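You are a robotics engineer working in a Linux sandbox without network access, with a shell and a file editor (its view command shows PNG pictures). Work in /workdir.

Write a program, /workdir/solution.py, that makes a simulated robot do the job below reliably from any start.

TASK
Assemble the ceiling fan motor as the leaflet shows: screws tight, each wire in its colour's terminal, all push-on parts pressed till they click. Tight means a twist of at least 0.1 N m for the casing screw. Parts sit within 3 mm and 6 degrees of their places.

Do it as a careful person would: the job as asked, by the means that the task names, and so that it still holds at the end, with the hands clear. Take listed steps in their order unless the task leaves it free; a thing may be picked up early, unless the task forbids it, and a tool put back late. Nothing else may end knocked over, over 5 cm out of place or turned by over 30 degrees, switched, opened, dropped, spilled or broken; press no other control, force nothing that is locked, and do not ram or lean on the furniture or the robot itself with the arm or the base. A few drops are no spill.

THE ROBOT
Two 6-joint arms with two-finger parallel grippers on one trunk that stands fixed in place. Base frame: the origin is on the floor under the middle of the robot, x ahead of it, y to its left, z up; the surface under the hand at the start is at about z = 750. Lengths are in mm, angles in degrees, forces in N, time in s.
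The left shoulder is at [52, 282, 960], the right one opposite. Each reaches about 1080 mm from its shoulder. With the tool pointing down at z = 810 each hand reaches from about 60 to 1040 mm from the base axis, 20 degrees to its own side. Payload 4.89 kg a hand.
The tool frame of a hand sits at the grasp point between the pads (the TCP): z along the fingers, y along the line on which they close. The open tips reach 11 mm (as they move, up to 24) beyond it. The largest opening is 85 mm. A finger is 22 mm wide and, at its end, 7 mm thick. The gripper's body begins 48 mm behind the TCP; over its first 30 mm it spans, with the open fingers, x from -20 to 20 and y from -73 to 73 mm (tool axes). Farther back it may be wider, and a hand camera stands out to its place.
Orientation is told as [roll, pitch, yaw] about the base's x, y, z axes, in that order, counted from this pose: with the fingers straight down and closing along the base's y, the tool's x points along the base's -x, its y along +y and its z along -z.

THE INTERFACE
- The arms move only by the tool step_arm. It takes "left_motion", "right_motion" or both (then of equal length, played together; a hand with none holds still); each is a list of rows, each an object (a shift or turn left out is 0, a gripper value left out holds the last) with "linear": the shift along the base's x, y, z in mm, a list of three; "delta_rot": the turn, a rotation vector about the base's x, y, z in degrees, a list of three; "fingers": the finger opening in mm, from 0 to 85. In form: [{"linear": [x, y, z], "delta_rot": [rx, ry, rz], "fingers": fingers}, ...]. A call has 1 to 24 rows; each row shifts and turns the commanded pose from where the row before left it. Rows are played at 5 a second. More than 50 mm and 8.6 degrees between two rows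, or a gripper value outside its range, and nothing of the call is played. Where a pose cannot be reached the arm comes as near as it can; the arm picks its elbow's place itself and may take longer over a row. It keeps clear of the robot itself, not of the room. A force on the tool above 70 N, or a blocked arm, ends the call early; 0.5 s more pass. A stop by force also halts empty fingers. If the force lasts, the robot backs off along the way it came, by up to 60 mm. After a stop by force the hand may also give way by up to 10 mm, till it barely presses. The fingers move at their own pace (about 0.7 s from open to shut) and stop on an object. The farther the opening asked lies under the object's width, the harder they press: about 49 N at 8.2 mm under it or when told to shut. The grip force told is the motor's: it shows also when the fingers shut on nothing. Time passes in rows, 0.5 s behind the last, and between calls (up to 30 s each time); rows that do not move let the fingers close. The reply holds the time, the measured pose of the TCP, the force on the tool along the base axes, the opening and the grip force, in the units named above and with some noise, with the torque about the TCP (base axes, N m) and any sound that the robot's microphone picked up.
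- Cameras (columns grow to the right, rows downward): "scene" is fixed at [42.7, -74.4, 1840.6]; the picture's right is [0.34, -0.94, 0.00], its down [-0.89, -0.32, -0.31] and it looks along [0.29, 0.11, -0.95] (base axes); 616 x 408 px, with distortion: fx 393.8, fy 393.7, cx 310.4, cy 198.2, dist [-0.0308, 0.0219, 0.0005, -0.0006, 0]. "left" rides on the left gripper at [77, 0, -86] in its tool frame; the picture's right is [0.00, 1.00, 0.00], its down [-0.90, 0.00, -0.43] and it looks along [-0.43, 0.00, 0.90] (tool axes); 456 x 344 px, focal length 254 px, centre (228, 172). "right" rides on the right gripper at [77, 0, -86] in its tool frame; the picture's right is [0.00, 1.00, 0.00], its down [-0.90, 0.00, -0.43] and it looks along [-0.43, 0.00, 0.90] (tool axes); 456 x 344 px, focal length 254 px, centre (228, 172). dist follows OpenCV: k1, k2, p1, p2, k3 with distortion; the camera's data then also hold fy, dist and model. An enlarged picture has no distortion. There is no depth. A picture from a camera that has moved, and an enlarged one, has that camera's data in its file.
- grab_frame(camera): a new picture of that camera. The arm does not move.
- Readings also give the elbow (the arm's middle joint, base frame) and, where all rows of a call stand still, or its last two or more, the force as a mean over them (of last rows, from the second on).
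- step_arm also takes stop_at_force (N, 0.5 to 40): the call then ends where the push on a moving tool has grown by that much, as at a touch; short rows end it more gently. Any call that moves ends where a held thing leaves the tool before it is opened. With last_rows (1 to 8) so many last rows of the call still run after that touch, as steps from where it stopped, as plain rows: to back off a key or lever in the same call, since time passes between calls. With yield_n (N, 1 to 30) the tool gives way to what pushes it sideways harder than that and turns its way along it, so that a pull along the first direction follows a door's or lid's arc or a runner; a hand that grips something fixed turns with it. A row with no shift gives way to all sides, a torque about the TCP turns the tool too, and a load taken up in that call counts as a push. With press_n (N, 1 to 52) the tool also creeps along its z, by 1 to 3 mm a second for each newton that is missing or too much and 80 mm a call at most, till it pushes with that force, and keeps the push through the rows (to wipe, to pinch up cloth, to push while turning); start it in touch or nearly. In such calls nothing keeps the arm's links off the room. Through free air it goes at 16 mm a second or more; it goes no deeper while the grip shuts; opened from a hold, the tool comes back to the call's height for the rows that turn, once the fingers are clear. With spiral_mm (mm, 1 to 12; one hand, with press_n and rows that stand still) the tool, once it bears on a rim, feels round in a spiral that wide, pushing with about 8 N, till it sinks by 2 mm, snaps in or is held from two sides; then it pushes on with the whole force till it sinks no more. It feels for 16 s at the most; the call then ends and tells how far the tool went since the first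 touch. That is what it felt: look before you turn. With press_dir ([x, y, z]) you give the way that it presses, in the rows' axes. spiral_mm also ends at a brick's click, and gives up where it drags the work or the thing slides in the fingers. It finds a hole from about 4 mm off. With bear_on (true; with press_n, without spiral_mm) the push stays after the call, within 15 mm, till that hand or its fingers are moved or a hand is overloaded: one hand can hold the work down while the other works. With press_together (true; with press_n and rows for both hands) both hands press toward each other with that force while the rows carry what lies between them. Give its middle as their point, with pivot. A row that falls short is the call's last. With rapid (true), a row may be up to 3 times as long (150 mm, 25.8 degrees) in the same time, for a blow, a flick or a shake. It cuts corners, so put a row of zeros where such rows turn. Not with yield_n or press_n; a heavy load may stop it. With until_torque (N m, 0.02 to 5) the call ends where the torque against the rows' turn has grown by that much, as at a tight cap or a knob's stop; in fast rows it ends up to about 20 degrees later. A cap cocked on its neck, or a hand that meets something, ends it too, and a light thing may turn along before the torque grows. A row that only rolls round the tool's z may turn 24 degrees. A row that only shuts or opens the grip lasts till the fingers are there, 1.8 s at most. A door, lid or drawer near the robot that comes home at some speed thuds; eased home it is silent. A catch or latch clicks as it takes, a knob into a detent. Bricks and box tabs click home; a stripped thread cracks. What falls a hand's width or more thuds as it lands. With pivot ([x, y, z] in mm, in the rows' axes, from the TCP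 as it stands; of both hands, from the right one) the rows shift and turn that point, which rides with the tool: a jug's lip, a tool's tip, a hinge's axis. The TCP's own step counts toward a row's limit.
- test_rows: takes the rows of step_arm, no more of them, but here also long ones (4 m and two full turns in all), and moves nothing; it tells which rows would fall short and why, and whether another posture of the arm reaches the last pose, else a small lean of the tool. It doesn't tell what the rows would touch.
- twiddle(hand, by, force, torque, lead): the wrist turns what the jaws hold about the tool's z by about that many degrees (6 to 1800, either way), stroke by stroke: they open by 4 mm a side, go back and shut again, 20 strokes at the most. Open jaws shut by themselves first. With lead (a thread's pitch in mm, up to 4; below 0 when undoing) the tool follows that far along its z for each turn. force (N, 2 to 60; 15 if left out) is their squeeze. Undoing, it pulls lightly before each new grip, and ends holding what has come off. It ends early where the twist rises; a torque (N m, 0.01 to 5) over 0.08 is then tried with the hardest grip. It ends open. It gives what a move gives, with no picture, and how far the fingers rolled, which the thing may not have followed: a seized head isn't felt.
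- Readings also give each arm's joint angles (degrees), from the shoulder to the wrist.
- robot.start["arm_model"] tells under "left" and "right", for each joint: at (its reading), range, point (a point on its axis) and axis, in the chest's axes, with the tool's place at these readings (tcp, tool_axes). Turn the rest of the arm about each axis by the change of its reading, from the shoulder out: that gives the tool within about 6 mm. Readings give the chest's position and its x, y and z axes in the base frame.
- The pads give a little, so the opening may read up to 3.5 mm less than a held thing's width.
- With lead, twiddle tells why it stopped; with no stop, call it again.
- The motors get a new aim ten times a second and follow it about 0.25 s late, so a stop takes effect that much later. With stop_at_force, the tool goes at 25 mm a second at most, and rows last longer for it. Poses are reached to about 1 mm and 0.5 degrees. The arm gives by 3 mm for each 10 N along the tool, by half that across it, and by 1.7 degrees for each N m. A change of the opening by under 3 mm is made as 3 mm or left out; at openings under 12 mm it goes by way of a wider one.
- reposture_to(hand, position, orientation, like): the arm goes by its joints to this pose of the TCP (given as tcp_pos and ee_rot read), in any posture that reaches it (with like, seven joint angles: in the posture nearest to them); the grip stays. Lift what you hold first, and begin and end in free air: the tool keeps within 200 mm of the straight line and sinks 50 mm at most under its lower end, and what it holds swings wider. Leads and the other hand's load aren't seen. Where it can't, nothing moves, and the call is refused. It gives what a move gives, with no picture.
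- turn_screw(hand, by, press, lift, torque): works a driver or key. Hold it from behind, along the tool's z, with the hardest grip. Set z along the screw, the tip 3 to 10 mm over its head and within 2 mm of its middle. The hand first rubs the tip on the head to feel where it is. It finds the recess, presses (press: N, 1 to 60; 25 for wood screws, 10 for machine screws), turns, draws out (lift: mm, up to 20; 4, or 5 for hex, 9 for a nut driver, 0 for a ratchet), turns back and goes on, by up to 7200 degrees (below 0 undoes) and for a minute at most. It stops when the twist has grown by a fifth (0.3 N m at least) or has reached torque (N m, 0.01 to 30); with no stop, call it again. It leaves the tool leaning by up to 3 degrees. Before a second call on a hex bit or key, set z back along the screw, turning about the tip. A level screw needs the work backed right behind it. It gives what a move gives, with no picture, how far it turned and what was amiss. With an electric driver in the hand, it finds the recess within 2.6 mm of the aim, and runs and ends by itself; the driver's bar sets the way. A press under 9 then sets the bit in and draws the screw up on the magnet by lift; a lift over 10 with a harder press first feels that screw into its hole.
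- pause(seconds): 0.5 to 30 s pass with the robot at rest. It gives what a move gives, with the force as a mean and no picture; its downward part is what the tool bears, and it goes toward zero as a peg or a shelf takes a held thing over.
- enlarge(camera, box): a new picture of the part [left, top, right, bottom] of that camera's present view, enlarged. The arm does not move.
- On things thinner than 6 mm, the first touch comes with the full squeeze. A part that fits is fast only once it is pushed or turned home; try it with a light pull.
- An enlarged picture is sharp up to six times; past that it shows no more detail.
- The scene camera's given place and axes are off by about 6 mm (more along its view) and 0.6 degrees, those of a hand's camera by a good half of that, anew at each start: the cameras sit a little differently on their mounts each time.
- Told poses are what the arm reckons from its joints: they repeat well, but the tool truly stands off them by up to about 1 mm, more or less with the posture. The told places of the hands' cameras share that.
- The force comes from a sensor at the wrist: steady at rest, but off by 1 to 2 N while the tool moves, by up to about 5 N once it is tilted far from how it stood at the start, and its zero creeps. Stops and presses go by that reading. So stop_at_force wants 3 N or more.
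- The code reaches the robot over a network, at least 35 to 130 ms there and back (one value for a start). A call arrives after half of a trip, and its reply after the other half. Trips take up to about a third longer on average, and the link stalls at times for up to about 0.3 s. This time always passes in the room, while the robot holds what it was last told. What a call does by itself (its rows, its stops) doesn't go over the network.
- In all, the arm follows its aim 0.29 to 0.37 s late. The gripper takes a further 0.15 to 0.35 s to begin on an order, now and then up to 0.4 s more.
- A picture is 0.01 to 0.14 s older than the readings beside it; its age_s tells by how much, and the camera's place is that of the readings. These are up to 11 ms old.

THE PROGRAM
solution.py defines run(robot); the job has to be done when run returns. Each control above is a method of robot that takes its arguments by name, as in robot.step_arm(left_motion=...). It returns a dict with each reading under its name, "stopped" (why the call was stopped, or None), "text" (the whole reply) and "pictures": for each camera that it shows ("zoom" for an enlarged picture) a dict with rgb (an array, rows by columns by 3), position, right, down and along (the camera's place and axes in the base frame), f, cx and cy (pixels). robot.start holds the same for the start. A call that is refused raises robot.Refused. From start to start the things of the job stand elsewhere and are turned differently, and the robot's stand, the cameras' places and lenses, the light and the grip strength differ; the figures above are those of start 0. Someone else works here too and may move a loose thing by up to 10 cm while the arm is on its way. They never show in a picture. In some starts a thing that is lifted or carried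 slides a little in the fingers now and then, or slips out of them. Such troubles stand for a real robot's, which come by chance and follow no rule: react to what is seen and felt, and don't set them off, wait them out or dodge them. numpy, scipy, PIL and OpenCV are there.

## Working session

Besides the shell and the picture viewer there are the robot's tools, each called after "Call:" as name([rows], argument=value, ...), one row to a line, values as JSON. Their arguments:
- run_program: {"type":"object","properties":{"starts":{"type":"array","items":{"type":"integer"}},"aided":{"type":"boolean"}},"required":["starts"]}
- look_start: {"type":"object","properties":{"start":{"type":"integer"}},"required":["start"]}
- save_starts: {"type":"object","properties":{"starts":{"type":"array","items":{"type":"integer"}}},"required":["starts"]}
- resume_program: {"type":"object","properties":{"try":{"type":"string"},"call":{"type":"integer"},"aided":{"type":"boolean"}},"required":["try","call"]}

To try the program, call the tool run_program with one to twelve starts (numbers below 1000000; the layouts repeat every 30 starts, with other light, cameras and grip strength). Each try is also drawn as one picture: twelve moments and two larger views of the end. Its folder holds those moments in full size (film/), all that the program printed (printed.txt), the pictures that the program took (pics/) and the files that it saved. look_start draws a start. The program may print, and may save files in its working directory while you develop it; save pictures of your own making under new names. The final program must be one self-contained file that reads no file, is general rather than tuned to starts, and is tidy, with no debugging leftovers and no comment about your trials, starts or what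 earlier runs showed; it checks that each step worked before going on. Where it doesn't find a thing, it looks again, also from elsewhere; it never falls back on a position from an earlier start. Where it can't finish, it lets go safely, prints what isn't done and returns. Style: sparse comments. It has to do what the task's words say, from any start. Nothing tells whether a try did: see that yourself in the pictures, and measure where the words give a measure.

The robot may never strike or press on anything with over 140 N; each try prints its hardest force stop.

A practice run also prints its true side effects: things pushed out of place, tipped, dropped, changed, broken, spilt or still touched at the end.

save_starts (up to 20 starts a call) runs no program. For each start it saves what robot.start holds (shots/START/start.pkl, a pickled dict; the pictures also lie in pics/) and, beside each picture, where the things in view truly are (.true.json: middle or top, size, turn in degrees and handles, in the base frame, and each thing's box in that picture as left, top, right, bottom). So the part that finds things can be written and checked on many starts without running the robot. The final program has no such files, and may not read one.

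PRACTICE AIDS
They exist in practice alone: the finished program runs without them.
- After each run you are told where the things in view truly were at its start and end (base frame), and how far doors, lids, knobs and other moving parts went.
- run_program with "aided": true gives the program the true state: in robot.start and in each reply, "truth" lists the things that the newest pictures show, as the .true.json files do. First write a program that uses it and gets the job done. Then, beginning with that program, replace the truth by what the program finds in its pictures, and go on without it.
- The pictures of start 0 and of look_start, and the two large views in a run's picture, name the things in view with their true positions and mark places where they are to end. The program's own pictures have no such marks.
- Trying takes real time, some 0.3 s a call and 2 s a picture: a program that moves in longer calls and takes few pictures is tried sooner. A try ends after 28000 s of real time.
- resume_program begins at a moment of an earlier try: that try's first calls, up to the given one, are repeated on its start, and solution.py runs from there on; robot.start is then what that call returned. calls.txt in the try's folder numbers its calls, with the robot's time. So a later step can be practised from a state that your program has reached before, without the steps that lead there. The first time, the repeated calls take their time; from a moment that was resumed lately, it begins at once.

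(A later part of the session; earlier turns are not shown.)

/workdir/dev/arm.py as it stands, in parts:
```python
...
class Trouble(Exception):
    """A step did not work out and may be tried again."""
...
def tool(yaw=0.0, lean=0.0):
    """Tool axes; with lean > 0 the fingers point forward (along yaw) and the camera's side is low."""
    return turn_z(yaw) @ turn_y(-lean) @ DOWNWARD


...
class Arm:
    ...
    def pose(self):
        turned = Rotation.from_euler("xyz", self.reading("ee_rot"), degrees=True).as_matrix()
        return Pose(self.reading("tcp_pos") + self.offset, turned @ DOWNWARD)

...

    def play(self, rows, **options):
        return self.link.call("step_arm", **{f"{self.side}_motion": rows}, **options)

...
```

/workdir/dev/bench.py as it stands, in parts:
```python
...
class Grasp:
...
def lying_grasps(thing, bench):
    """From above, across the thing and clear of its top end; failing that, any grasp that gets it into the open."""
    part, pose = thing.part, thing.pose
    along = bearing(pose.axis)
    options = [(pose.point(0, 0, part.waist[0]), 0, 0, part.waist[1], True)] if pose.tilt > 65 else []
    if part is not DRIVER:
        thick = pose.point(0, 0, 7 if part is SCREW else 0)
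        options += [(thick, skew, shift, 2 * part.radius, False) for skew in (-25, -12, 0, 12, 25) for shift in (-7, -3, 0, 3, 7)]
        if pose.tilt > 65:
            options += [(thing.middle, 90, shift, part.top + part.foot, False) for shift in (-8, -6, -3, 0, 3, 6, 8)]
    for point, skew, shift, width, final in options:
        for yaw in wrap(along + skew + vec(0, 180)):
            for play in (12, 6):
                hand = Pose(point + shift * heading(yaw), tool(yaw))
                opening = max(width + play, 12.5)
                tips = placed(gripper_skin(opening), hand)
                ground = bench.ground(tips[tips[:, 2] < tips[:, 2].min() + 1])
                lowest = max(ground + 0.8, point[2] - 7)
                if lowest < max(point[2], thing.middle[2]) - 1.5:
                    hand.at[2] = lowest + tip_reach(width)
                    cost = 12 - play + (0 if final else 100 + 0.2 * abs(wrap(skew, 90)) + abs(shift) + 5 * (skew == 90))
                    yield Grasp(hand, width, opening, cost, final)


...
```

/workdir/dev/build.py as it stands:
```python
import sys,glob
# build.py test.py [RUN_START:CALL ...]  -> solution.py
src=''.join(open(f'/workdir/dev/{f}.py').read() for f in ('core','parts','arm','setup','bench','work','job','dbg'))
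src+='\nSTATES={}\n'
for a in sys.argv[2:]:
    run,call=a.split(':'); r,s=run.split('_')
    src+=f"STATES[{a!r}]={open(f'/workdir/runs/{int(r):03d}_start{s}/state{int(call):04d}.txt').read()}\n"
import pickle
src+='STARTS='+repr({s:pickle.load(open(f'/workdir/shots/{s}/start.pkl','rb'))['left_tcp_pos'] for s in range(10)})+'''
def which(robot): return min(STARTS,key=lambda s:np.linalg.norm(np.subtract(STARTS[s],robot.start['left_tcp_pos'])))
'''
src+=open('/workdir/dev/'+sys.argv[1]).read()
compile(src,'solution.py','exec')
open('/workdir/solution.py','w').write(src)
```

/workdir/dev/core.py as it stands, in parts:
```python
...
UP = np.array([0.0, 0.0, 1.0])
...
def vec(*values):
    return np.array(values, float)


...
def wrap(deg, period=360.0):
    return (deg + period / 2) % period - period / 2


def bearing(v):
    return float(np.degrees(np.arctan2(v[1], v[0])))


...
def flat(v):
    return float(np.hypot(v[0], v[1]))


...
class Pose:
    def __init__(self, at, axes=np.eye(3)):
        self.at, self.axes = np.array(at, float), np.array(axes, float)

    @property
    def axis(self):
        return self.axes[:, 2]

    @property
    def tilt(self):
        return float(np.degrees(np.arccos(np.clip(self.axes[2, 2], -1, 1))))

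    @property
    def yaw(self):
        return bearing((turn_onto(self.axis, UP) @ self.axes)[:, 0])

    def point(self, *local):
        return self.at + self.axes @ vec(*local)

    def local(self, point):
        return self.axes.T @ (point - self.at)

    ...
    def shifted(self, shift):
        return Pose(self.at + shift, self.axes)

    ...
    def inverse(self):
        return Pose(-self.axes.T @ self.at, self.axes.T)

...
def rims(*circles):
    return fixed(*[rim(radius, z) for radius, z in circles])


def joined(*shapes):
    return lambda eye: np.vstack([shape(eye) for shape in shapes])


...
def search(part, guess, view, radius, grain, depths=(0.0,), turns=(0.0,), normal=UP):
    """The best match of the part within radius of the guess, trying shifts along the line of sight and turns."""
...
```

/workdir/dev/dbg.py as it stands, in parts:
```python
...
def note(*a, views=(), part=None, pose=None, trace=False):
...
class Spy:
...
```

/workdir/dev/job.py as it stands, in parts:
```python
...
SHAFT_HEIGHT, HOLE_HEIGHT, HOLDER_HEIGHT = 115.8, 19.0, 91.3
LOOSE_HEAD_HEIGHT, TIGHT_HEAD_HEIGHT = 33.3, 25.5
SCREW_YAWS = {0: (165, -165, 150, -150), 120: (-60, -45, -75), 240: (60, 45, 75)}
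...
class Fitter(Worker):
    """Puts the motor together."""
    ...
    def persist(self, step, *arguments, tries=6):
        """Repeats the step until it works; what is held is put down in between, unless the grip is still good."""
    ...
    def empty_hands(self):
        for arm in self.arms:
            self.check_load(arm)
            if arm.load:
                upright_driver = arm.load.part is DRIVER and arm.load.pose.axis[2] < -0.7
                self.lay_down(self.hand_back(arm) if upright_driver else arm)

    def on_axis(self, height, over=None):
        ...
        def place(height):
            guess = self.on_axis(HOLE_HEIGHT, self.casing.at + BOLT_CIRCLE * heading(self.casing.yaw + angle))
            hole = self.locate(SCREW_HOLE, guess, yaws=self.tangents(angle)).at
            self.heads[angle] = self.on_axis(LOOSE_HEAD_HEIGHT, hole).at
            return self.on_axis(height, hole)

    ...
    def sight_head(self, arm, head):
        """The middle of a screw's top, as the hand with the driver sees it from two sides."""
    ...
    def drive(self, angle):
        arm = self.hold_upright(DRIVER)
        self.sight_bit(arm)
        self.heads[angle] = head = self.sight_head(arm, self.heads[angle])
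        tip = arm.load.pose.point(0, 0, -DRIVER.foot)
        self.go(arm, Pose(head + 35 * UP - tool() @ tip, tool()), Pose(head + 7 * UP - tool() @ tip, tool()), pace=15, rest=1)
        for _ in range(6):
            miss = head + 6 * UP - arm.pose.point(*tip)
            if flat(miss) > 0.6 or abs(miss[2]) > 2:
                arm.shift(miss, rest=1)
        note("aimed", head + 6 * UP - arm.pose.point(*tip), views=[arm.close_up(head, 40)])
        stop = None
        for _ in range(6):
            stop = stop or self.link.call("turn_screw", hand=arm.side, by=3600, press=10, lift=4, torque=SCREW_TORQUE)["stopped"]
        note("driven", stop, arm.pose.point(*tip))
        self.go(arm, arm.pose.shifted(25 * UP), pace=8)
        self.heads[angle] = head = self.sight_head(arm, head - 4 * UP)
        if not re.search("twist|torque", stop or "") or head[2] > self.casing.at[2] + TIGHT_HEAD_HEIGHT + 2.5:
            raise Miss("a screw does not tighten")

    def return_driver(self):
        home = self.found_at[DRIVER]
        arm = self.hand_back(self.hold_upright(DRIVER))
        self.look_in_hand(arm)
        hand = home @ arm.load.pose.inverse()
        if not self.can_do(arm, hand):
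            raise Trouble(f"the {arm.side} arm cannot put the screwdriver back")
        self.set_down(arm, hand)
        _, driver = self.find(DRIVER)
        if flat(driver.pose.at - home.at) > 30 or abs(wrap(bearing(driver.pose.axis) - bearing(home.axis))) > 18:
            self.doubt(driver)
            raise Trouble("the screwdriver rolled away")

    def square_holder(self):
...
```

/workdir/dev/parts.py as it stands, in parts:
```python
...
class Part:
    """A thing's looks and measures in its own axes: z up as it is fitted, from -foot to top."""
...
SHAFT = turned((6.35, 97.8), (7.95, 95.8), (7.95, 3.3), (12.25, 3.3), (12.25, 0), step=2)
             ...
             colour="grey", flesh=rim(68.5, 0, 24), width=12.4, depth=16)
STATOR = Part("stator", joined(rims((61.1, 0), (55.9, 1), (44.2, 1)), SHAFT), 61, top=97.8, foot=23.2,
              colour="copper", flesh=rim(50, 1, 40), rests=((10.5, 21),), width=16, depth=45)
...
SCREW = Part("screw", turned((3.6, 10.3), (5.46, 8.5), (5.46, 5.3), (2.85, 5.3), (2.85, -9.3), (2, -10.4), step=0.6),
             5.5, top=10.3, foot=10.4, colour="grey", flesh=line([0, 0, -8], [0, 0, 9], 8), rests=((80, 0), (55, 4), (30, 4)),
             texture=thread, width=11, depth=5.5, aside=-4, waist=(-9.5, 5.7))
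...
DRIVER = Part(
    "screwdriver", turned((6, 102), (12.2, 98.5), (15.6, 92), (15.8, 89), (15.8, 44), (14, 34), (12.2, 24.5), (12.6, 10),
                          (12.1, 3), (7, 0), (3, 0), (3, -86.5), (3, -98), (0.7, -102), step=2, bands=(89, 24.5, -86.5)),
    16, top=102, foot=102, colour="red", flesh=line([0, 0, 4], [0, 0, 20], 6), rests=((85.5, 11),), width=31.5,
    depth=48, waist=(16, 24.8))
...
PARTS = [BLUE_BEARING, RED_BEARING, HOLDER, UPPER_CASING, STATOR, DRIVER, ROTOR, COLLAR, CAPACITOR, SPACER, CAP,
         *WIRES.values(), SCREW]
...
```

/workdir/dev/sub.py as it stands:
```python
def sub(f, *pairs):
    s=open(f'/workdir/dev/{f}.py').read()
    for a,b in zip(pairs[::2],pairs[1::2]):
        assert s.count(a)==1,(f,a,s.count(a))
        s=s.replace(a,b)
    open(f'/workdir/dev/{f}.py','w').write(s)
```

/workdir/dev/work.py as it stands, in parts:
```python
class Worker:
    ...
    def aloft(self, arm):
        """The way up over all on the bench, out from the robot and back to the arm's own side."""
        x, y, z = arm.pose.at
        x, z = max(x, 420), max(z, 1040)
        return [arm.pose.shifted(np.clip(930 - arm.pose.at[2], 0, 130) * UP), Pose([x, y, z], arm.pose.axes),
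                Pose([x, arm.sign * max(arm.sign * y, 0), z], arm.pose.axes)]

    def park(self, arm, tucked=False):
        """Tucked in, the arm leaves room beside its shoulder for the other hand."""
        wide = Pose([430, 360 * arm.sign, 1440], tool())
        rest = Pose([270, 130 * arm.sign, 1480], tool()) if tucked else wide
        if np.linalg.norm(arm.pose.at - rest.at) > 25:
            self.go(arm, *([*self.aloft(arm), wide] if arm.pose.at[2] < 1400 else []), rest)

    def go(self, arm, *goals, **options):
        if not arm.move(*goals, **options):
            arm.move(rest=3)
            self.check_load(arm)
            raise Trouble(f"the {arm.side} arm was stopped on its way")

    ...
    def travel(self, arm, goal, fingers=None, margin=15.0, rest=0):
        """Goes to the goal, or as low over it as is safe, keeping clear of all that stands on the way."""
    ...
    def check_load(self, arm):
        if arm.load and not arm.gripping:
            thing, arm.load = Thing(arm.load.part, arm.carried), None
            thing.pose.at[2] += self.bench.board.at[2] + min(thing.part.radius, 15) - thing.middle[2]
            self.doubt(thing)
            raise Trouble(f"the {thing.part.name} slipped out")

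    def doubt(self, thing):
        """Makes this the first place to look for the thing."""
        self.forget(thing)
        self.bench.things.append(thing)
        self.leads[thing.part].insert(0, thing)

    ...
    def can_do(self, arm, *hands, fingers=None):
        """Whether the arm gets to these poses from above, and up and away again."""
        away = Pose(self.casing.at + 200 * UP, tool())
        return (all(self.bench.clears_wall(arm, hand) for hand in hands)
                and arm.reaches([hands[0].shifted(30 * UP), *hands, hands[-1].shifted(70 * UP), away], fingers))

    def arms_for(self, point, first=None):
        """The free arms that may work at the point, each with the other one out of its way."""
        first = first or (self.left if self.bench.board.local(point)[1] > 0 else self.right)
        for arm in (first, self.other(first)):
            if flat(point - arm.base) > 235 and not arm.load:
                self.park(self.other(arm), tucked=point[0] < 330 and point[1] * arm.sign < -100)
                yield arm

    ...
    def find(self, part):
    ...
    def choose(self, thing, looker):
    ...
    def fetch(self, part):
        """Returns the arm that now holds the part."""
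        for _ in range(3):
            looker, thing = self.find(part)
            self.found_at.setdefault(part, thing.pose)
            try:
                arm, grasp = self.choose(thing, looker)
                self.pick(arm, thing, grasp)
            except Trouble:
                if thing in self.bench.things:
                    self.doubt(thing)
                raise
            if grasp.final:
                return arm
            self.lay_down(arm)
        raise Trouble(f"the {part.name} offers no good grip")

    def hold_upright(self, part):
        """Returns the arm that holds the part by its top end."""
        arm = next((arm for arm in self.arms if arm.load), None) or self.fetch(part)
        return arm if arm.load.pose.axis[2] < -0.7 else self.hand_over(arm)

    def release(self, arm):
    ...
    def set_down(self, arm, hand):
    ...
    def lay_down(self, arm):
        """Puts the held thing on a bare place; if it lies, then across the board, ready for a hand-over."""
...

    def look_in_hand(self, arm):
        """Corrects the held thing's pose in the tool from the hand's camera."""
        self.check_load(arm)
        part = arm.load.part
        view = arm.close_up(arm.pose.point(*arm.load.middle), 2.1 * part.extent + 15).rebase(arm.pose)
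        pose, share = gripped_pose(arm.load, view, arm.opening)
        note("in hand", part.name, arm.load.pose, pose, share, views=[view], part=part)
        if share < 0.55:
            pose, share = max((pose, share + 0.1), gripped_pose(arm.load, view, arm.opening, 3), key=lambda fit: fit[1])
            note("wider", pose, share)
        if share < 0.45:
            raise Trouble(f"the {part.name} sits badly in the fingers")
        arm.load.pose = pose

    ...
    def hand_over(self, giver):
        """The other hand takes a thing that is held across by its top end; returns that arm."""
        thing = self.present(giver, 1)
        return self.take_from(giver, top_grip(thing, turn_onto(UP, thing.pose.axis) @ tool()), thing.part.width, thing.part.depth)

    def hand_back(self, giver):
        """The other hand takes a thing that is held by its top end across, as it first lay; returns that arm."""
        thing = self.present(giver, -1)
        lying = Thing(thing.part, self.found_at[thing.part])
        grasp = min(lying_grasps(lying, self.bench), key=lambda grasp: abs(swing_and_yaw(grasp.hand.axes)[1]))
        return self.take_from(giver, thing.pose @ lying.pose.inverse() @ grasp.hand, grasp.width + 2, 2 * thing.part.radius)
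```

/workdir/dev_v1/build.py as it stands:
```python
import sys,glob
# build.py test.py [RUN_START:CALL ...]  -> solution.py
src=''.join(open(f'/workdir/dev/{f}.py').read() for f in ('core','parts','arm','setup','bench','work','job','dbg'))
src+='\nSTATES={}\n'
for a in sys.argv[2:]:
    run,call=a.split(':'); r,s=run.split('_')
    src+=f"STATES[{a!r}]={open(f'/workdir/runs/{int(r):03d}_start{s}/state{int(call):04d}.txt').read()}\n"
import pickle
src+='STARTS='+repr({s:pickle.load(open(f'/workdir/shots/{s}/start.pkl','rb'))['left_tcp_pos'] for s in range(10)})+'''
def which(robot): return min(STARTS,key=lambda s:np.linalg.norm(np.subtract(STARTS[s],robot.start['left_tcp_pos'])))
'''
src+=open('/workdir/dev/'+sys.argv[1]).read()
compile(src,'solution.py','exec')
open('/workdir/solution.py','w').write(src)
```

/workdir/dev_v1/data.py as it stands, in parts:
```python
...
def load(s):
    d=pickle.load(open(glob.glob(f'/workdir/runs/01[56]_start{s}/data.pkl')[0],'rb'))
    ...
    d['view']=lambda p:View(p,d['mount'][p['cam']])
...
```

View /workdir/m.png

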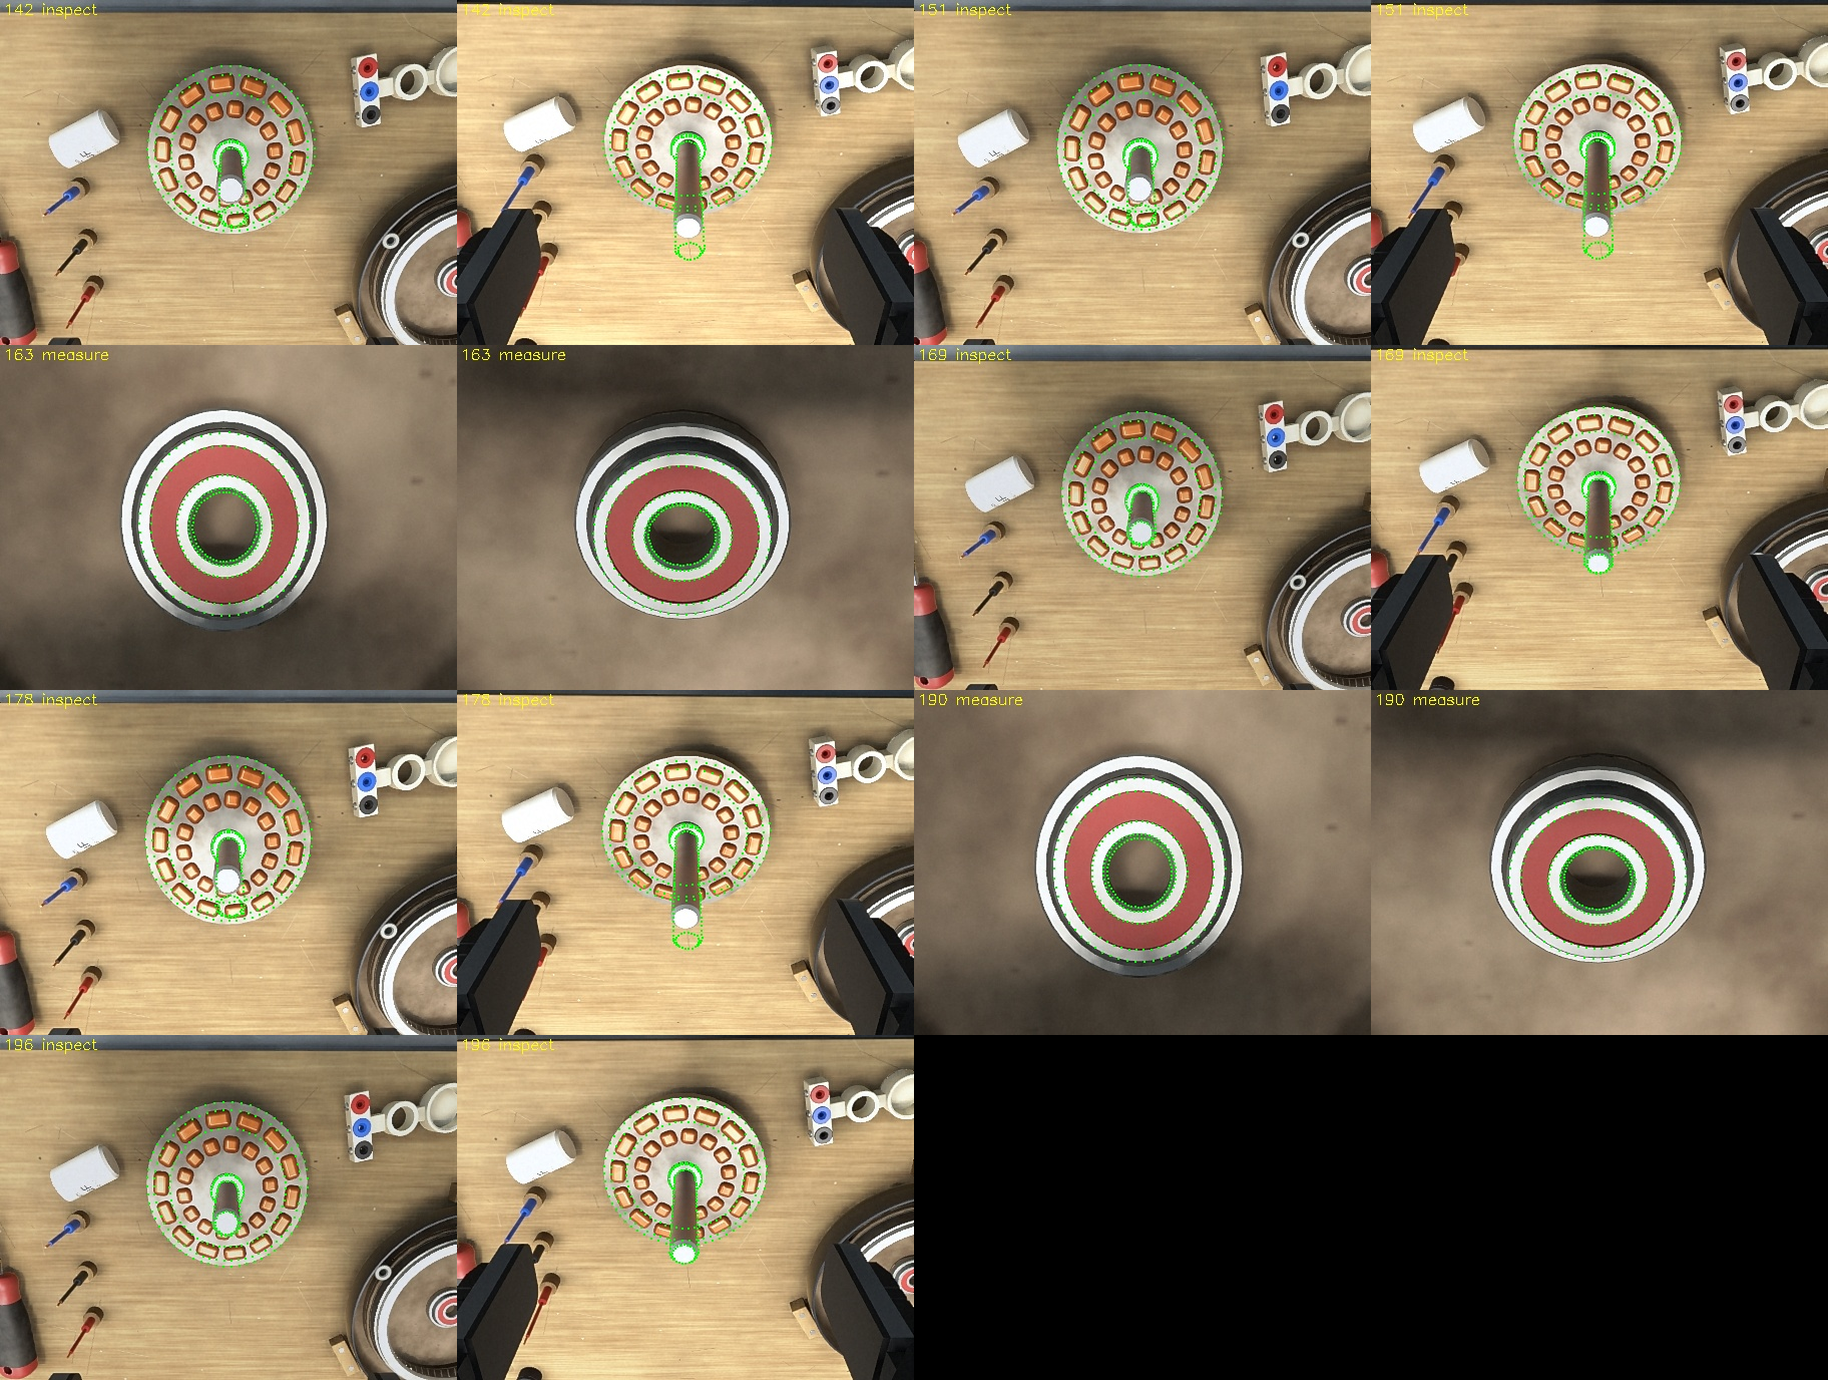

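```bash
cd /workdir && cat > /tmp/e.py <<'E'
exec(open('/workdir/dev/sub.py').read())
sub('work',
'''        rest = Pose([270, 130 * arm.sign, 1480], tool()) if tucked else wide
        if np.linalg.norm(arm.pose.at - rest.at) > 25:
            self.go(arm, *([*self.aloft(arm), wide] if arm.pose.at[2] < 1400 else []), rest)
''','''        rest = Pose([270, 130 * arm.sign, 1480], tool()) if tucked else wide
        if np.linalg.norm(arm.pose.at - rest.at) > 25:
            other = self.other(arm)
            if not tucked and other.cramped_at(other.pose.at):
                self.travel(other, Pose([380, 0.6 * other.pose.at[1], other.pose.at[2]], other.pose.axes))
            self.go(arm, *([*self.aloft(arm), wide] if arm.pose.at[2] < 1400 else []), rest)
''',
'tucked=point[0] < 330 and point[1] * arm.sign < -100)','tucked=arm.cramped_at(point))',
'''                arm, grasp = self.choose(thing, looker)
''','''                arm, grasp = self.choose(thing, self.arm_near(self.found_at[part].at) if part is DRIVER else looker)
''',
'''    def arms_for(self, point, first=None):
        """The free arms that may work at the point, each with the other one out of its way."""
        first = first or (self.left if self.bench.board.local(point)[1] > 0 else self.right)
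''','''    def arm_near(self, point):
        return self.left if self.bench.board.local(point)[1] > 0 else self.right

    def arms_for(self, point, first=None):
        """The free arms that may work at the point, each with the other one out of its way."""
        first = first or self.arm_near(point)
''',
'''        arm = next((arm for arm in self.arms if arm.load), None) or self.fetch(part)
        return arm if arm.load.pose.axis[2] < -0.7 else self.hand_over(arm)
''','''        arm = self.hold(part)
        return arm if arm.holds_by_top else self.hand_over(arm)
''',
'''    def hold_upright(self, part):''','''    def hold(self, part):
        return next((arm for arm in self.arms if arm.load), None) or self.fetch(part)

    def hold_upright(self, part):''',
'''    def look_in_hand(self, arm):''','''    def put_back(self, arm):
        """Lays the held thing down as it was found, or else on a bare place."""
        arm = self.hand_back(arm) if arm.holds_by_top else arm
        hand = self.found_at[arm.load.part] @ arm.load.pose.inverse()
        if self.can_do(arm, hand):
            self.set_down(arm, hand)
        else:
            self.lay_down(arm)

    def look_in_hand(self, arm):''')
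sub('arm','''    def play(self, rows''','''    @property
    def holds_by_top(self):
        return self.load.pose.axis[2] < -0.7

    def cramped_at(self, point):
        """Whether the point lies close before the other arm's shoulder."""
        return point[0] < 330 and point[1] * self.sign < -100

    def play(self, rows''')
sub('job',
'''            if arm.load:
                upright_driver = arm.load.part is DRIVER and arm.load.pose.axis[2] < -0.7
                self.lay_down(self.hand_back(arm) if upright_driver else arm)
''','''            if arm.load:
                (self.put_back if arm.load.part is DRIVER else self.lay_down)(arm)
''',
'''        arm = self.hand_back(self.hold_upright(DRIVER))
        self.look_in_hand(arm)
        hand = home @ arm.load.pose.inverse()
        if not self.can_do(arm, hand):
            raise Trouble(f"the {arm.side} arm cannot put the screwdriver back")
        self.set_down(arm, hand)
        _, driver = self.find(DRIVER)
        if flat(driver.pose.at - home.at) > 30 or abs(wrap(bearing(driver.pose.axis) - bearing(home.axis))) > 18:
            self.doubt(driver)
            raise Trouble("the screwdriver rolled away")
''','''        self.put_back(self.hold(DRIVER))
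        _, driver = self.find(DRIVER)
        if flat(driver.pose.at - home.at) > 30 or abs(wrap(bearing(driver.pose.axis) - bearing(home.axis))) > 18:
            self.doubt(driver)
            raise Trouble("the screwdriver does not lie where it was")
''',
'LOOSE_HEAD_HEIGHT, TIGHT_HEAD_HEIGHT = 33.3, 25.5','LOOSE_HEAD_HEIGHT, TIGHT_RECESS_HEIGHT = 33.3, 24.5',
'Pose(head + 7 * UP - tool() @ tip, tool()), pace=15','Pose(head + 6 * UP - tool() @ tip, tool()), pace=15',
'miss = head + 6 * UP - arm.pose.point(*tip)','miss = head + 5 * UP - arm.pose.point(*tip)',
'note("aimed", head + 6 * UP','note("aimed", head + 5 * UP',
'''        note("driven", stop, arm.pose.point(*tip))
        self.go(arm, arm.pose.shifted(25 * UP), pace=8)
        self.heads[angle] = head = self.sight_head(arm, head - 4 * UP)
        if not re.search("twist|torque", stop or "") or head[2] > self.casing.at[2] + TIGHT_HEAD_HEIGHT + 2.5:
''','''        height = arm.pose.point(*tip)[2] - self.casing.at[2]
        note("driven", stop, arm.pose.point(*tip), height); HOOK(self, arm, angle)
        self.go(arm, arm.pose.shifted(25 * UP), pace=8)
        self.check_load(arm)
        if not re.search("twist|torque", stop or "") or abs(height - TIGHT_RECESS_HEIGHT) > 2.5:
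''')
sub('parts','''STATOR = Part("stator", joined(rims((61.1, 0), (55.9, 1), (44.2, 1)), SHAFT), 61,''','''STATOR = Part("stator", joined(rims((61.1, 0), (55.9, 1), (44.2, 1), (6.35, 97.8)), SHAFT), 61,''')
sub('bench','''        for yaw in wrap(along + skew + vec(0, 180)):
            for play in (12, 6):''','''        for back in (0, 180):
            yaw = wrap(along + skew + back)
            for play in (12, 6):''',
'''                    yield Grasp(hand, width, opening, cost, final)''','''                    yield Grasp(hand, width, opening, cost + back * (part is DRIVER), final)''')
E
python3 /tmp/e.py; echo 'def HOOK(*a): pass' >> dev/dbg.py
cat > dev/x7.py <<'E'


def run(robot):
    j = Fitter(Spy(robot))
    j.persist(j.settle_in)
    for part in PARTS + [SCREW, SCREW]:
        try:
            note('STEP', part.name)
            j.find(part)
        except Exception as e:
            note('FAILED', part.name, repr(e), trace=not isinstance(e, (Stuck, Trouble)))
    note('DONE')
E
python3 dev/build.py x7.py
```

```text
(no output)
```

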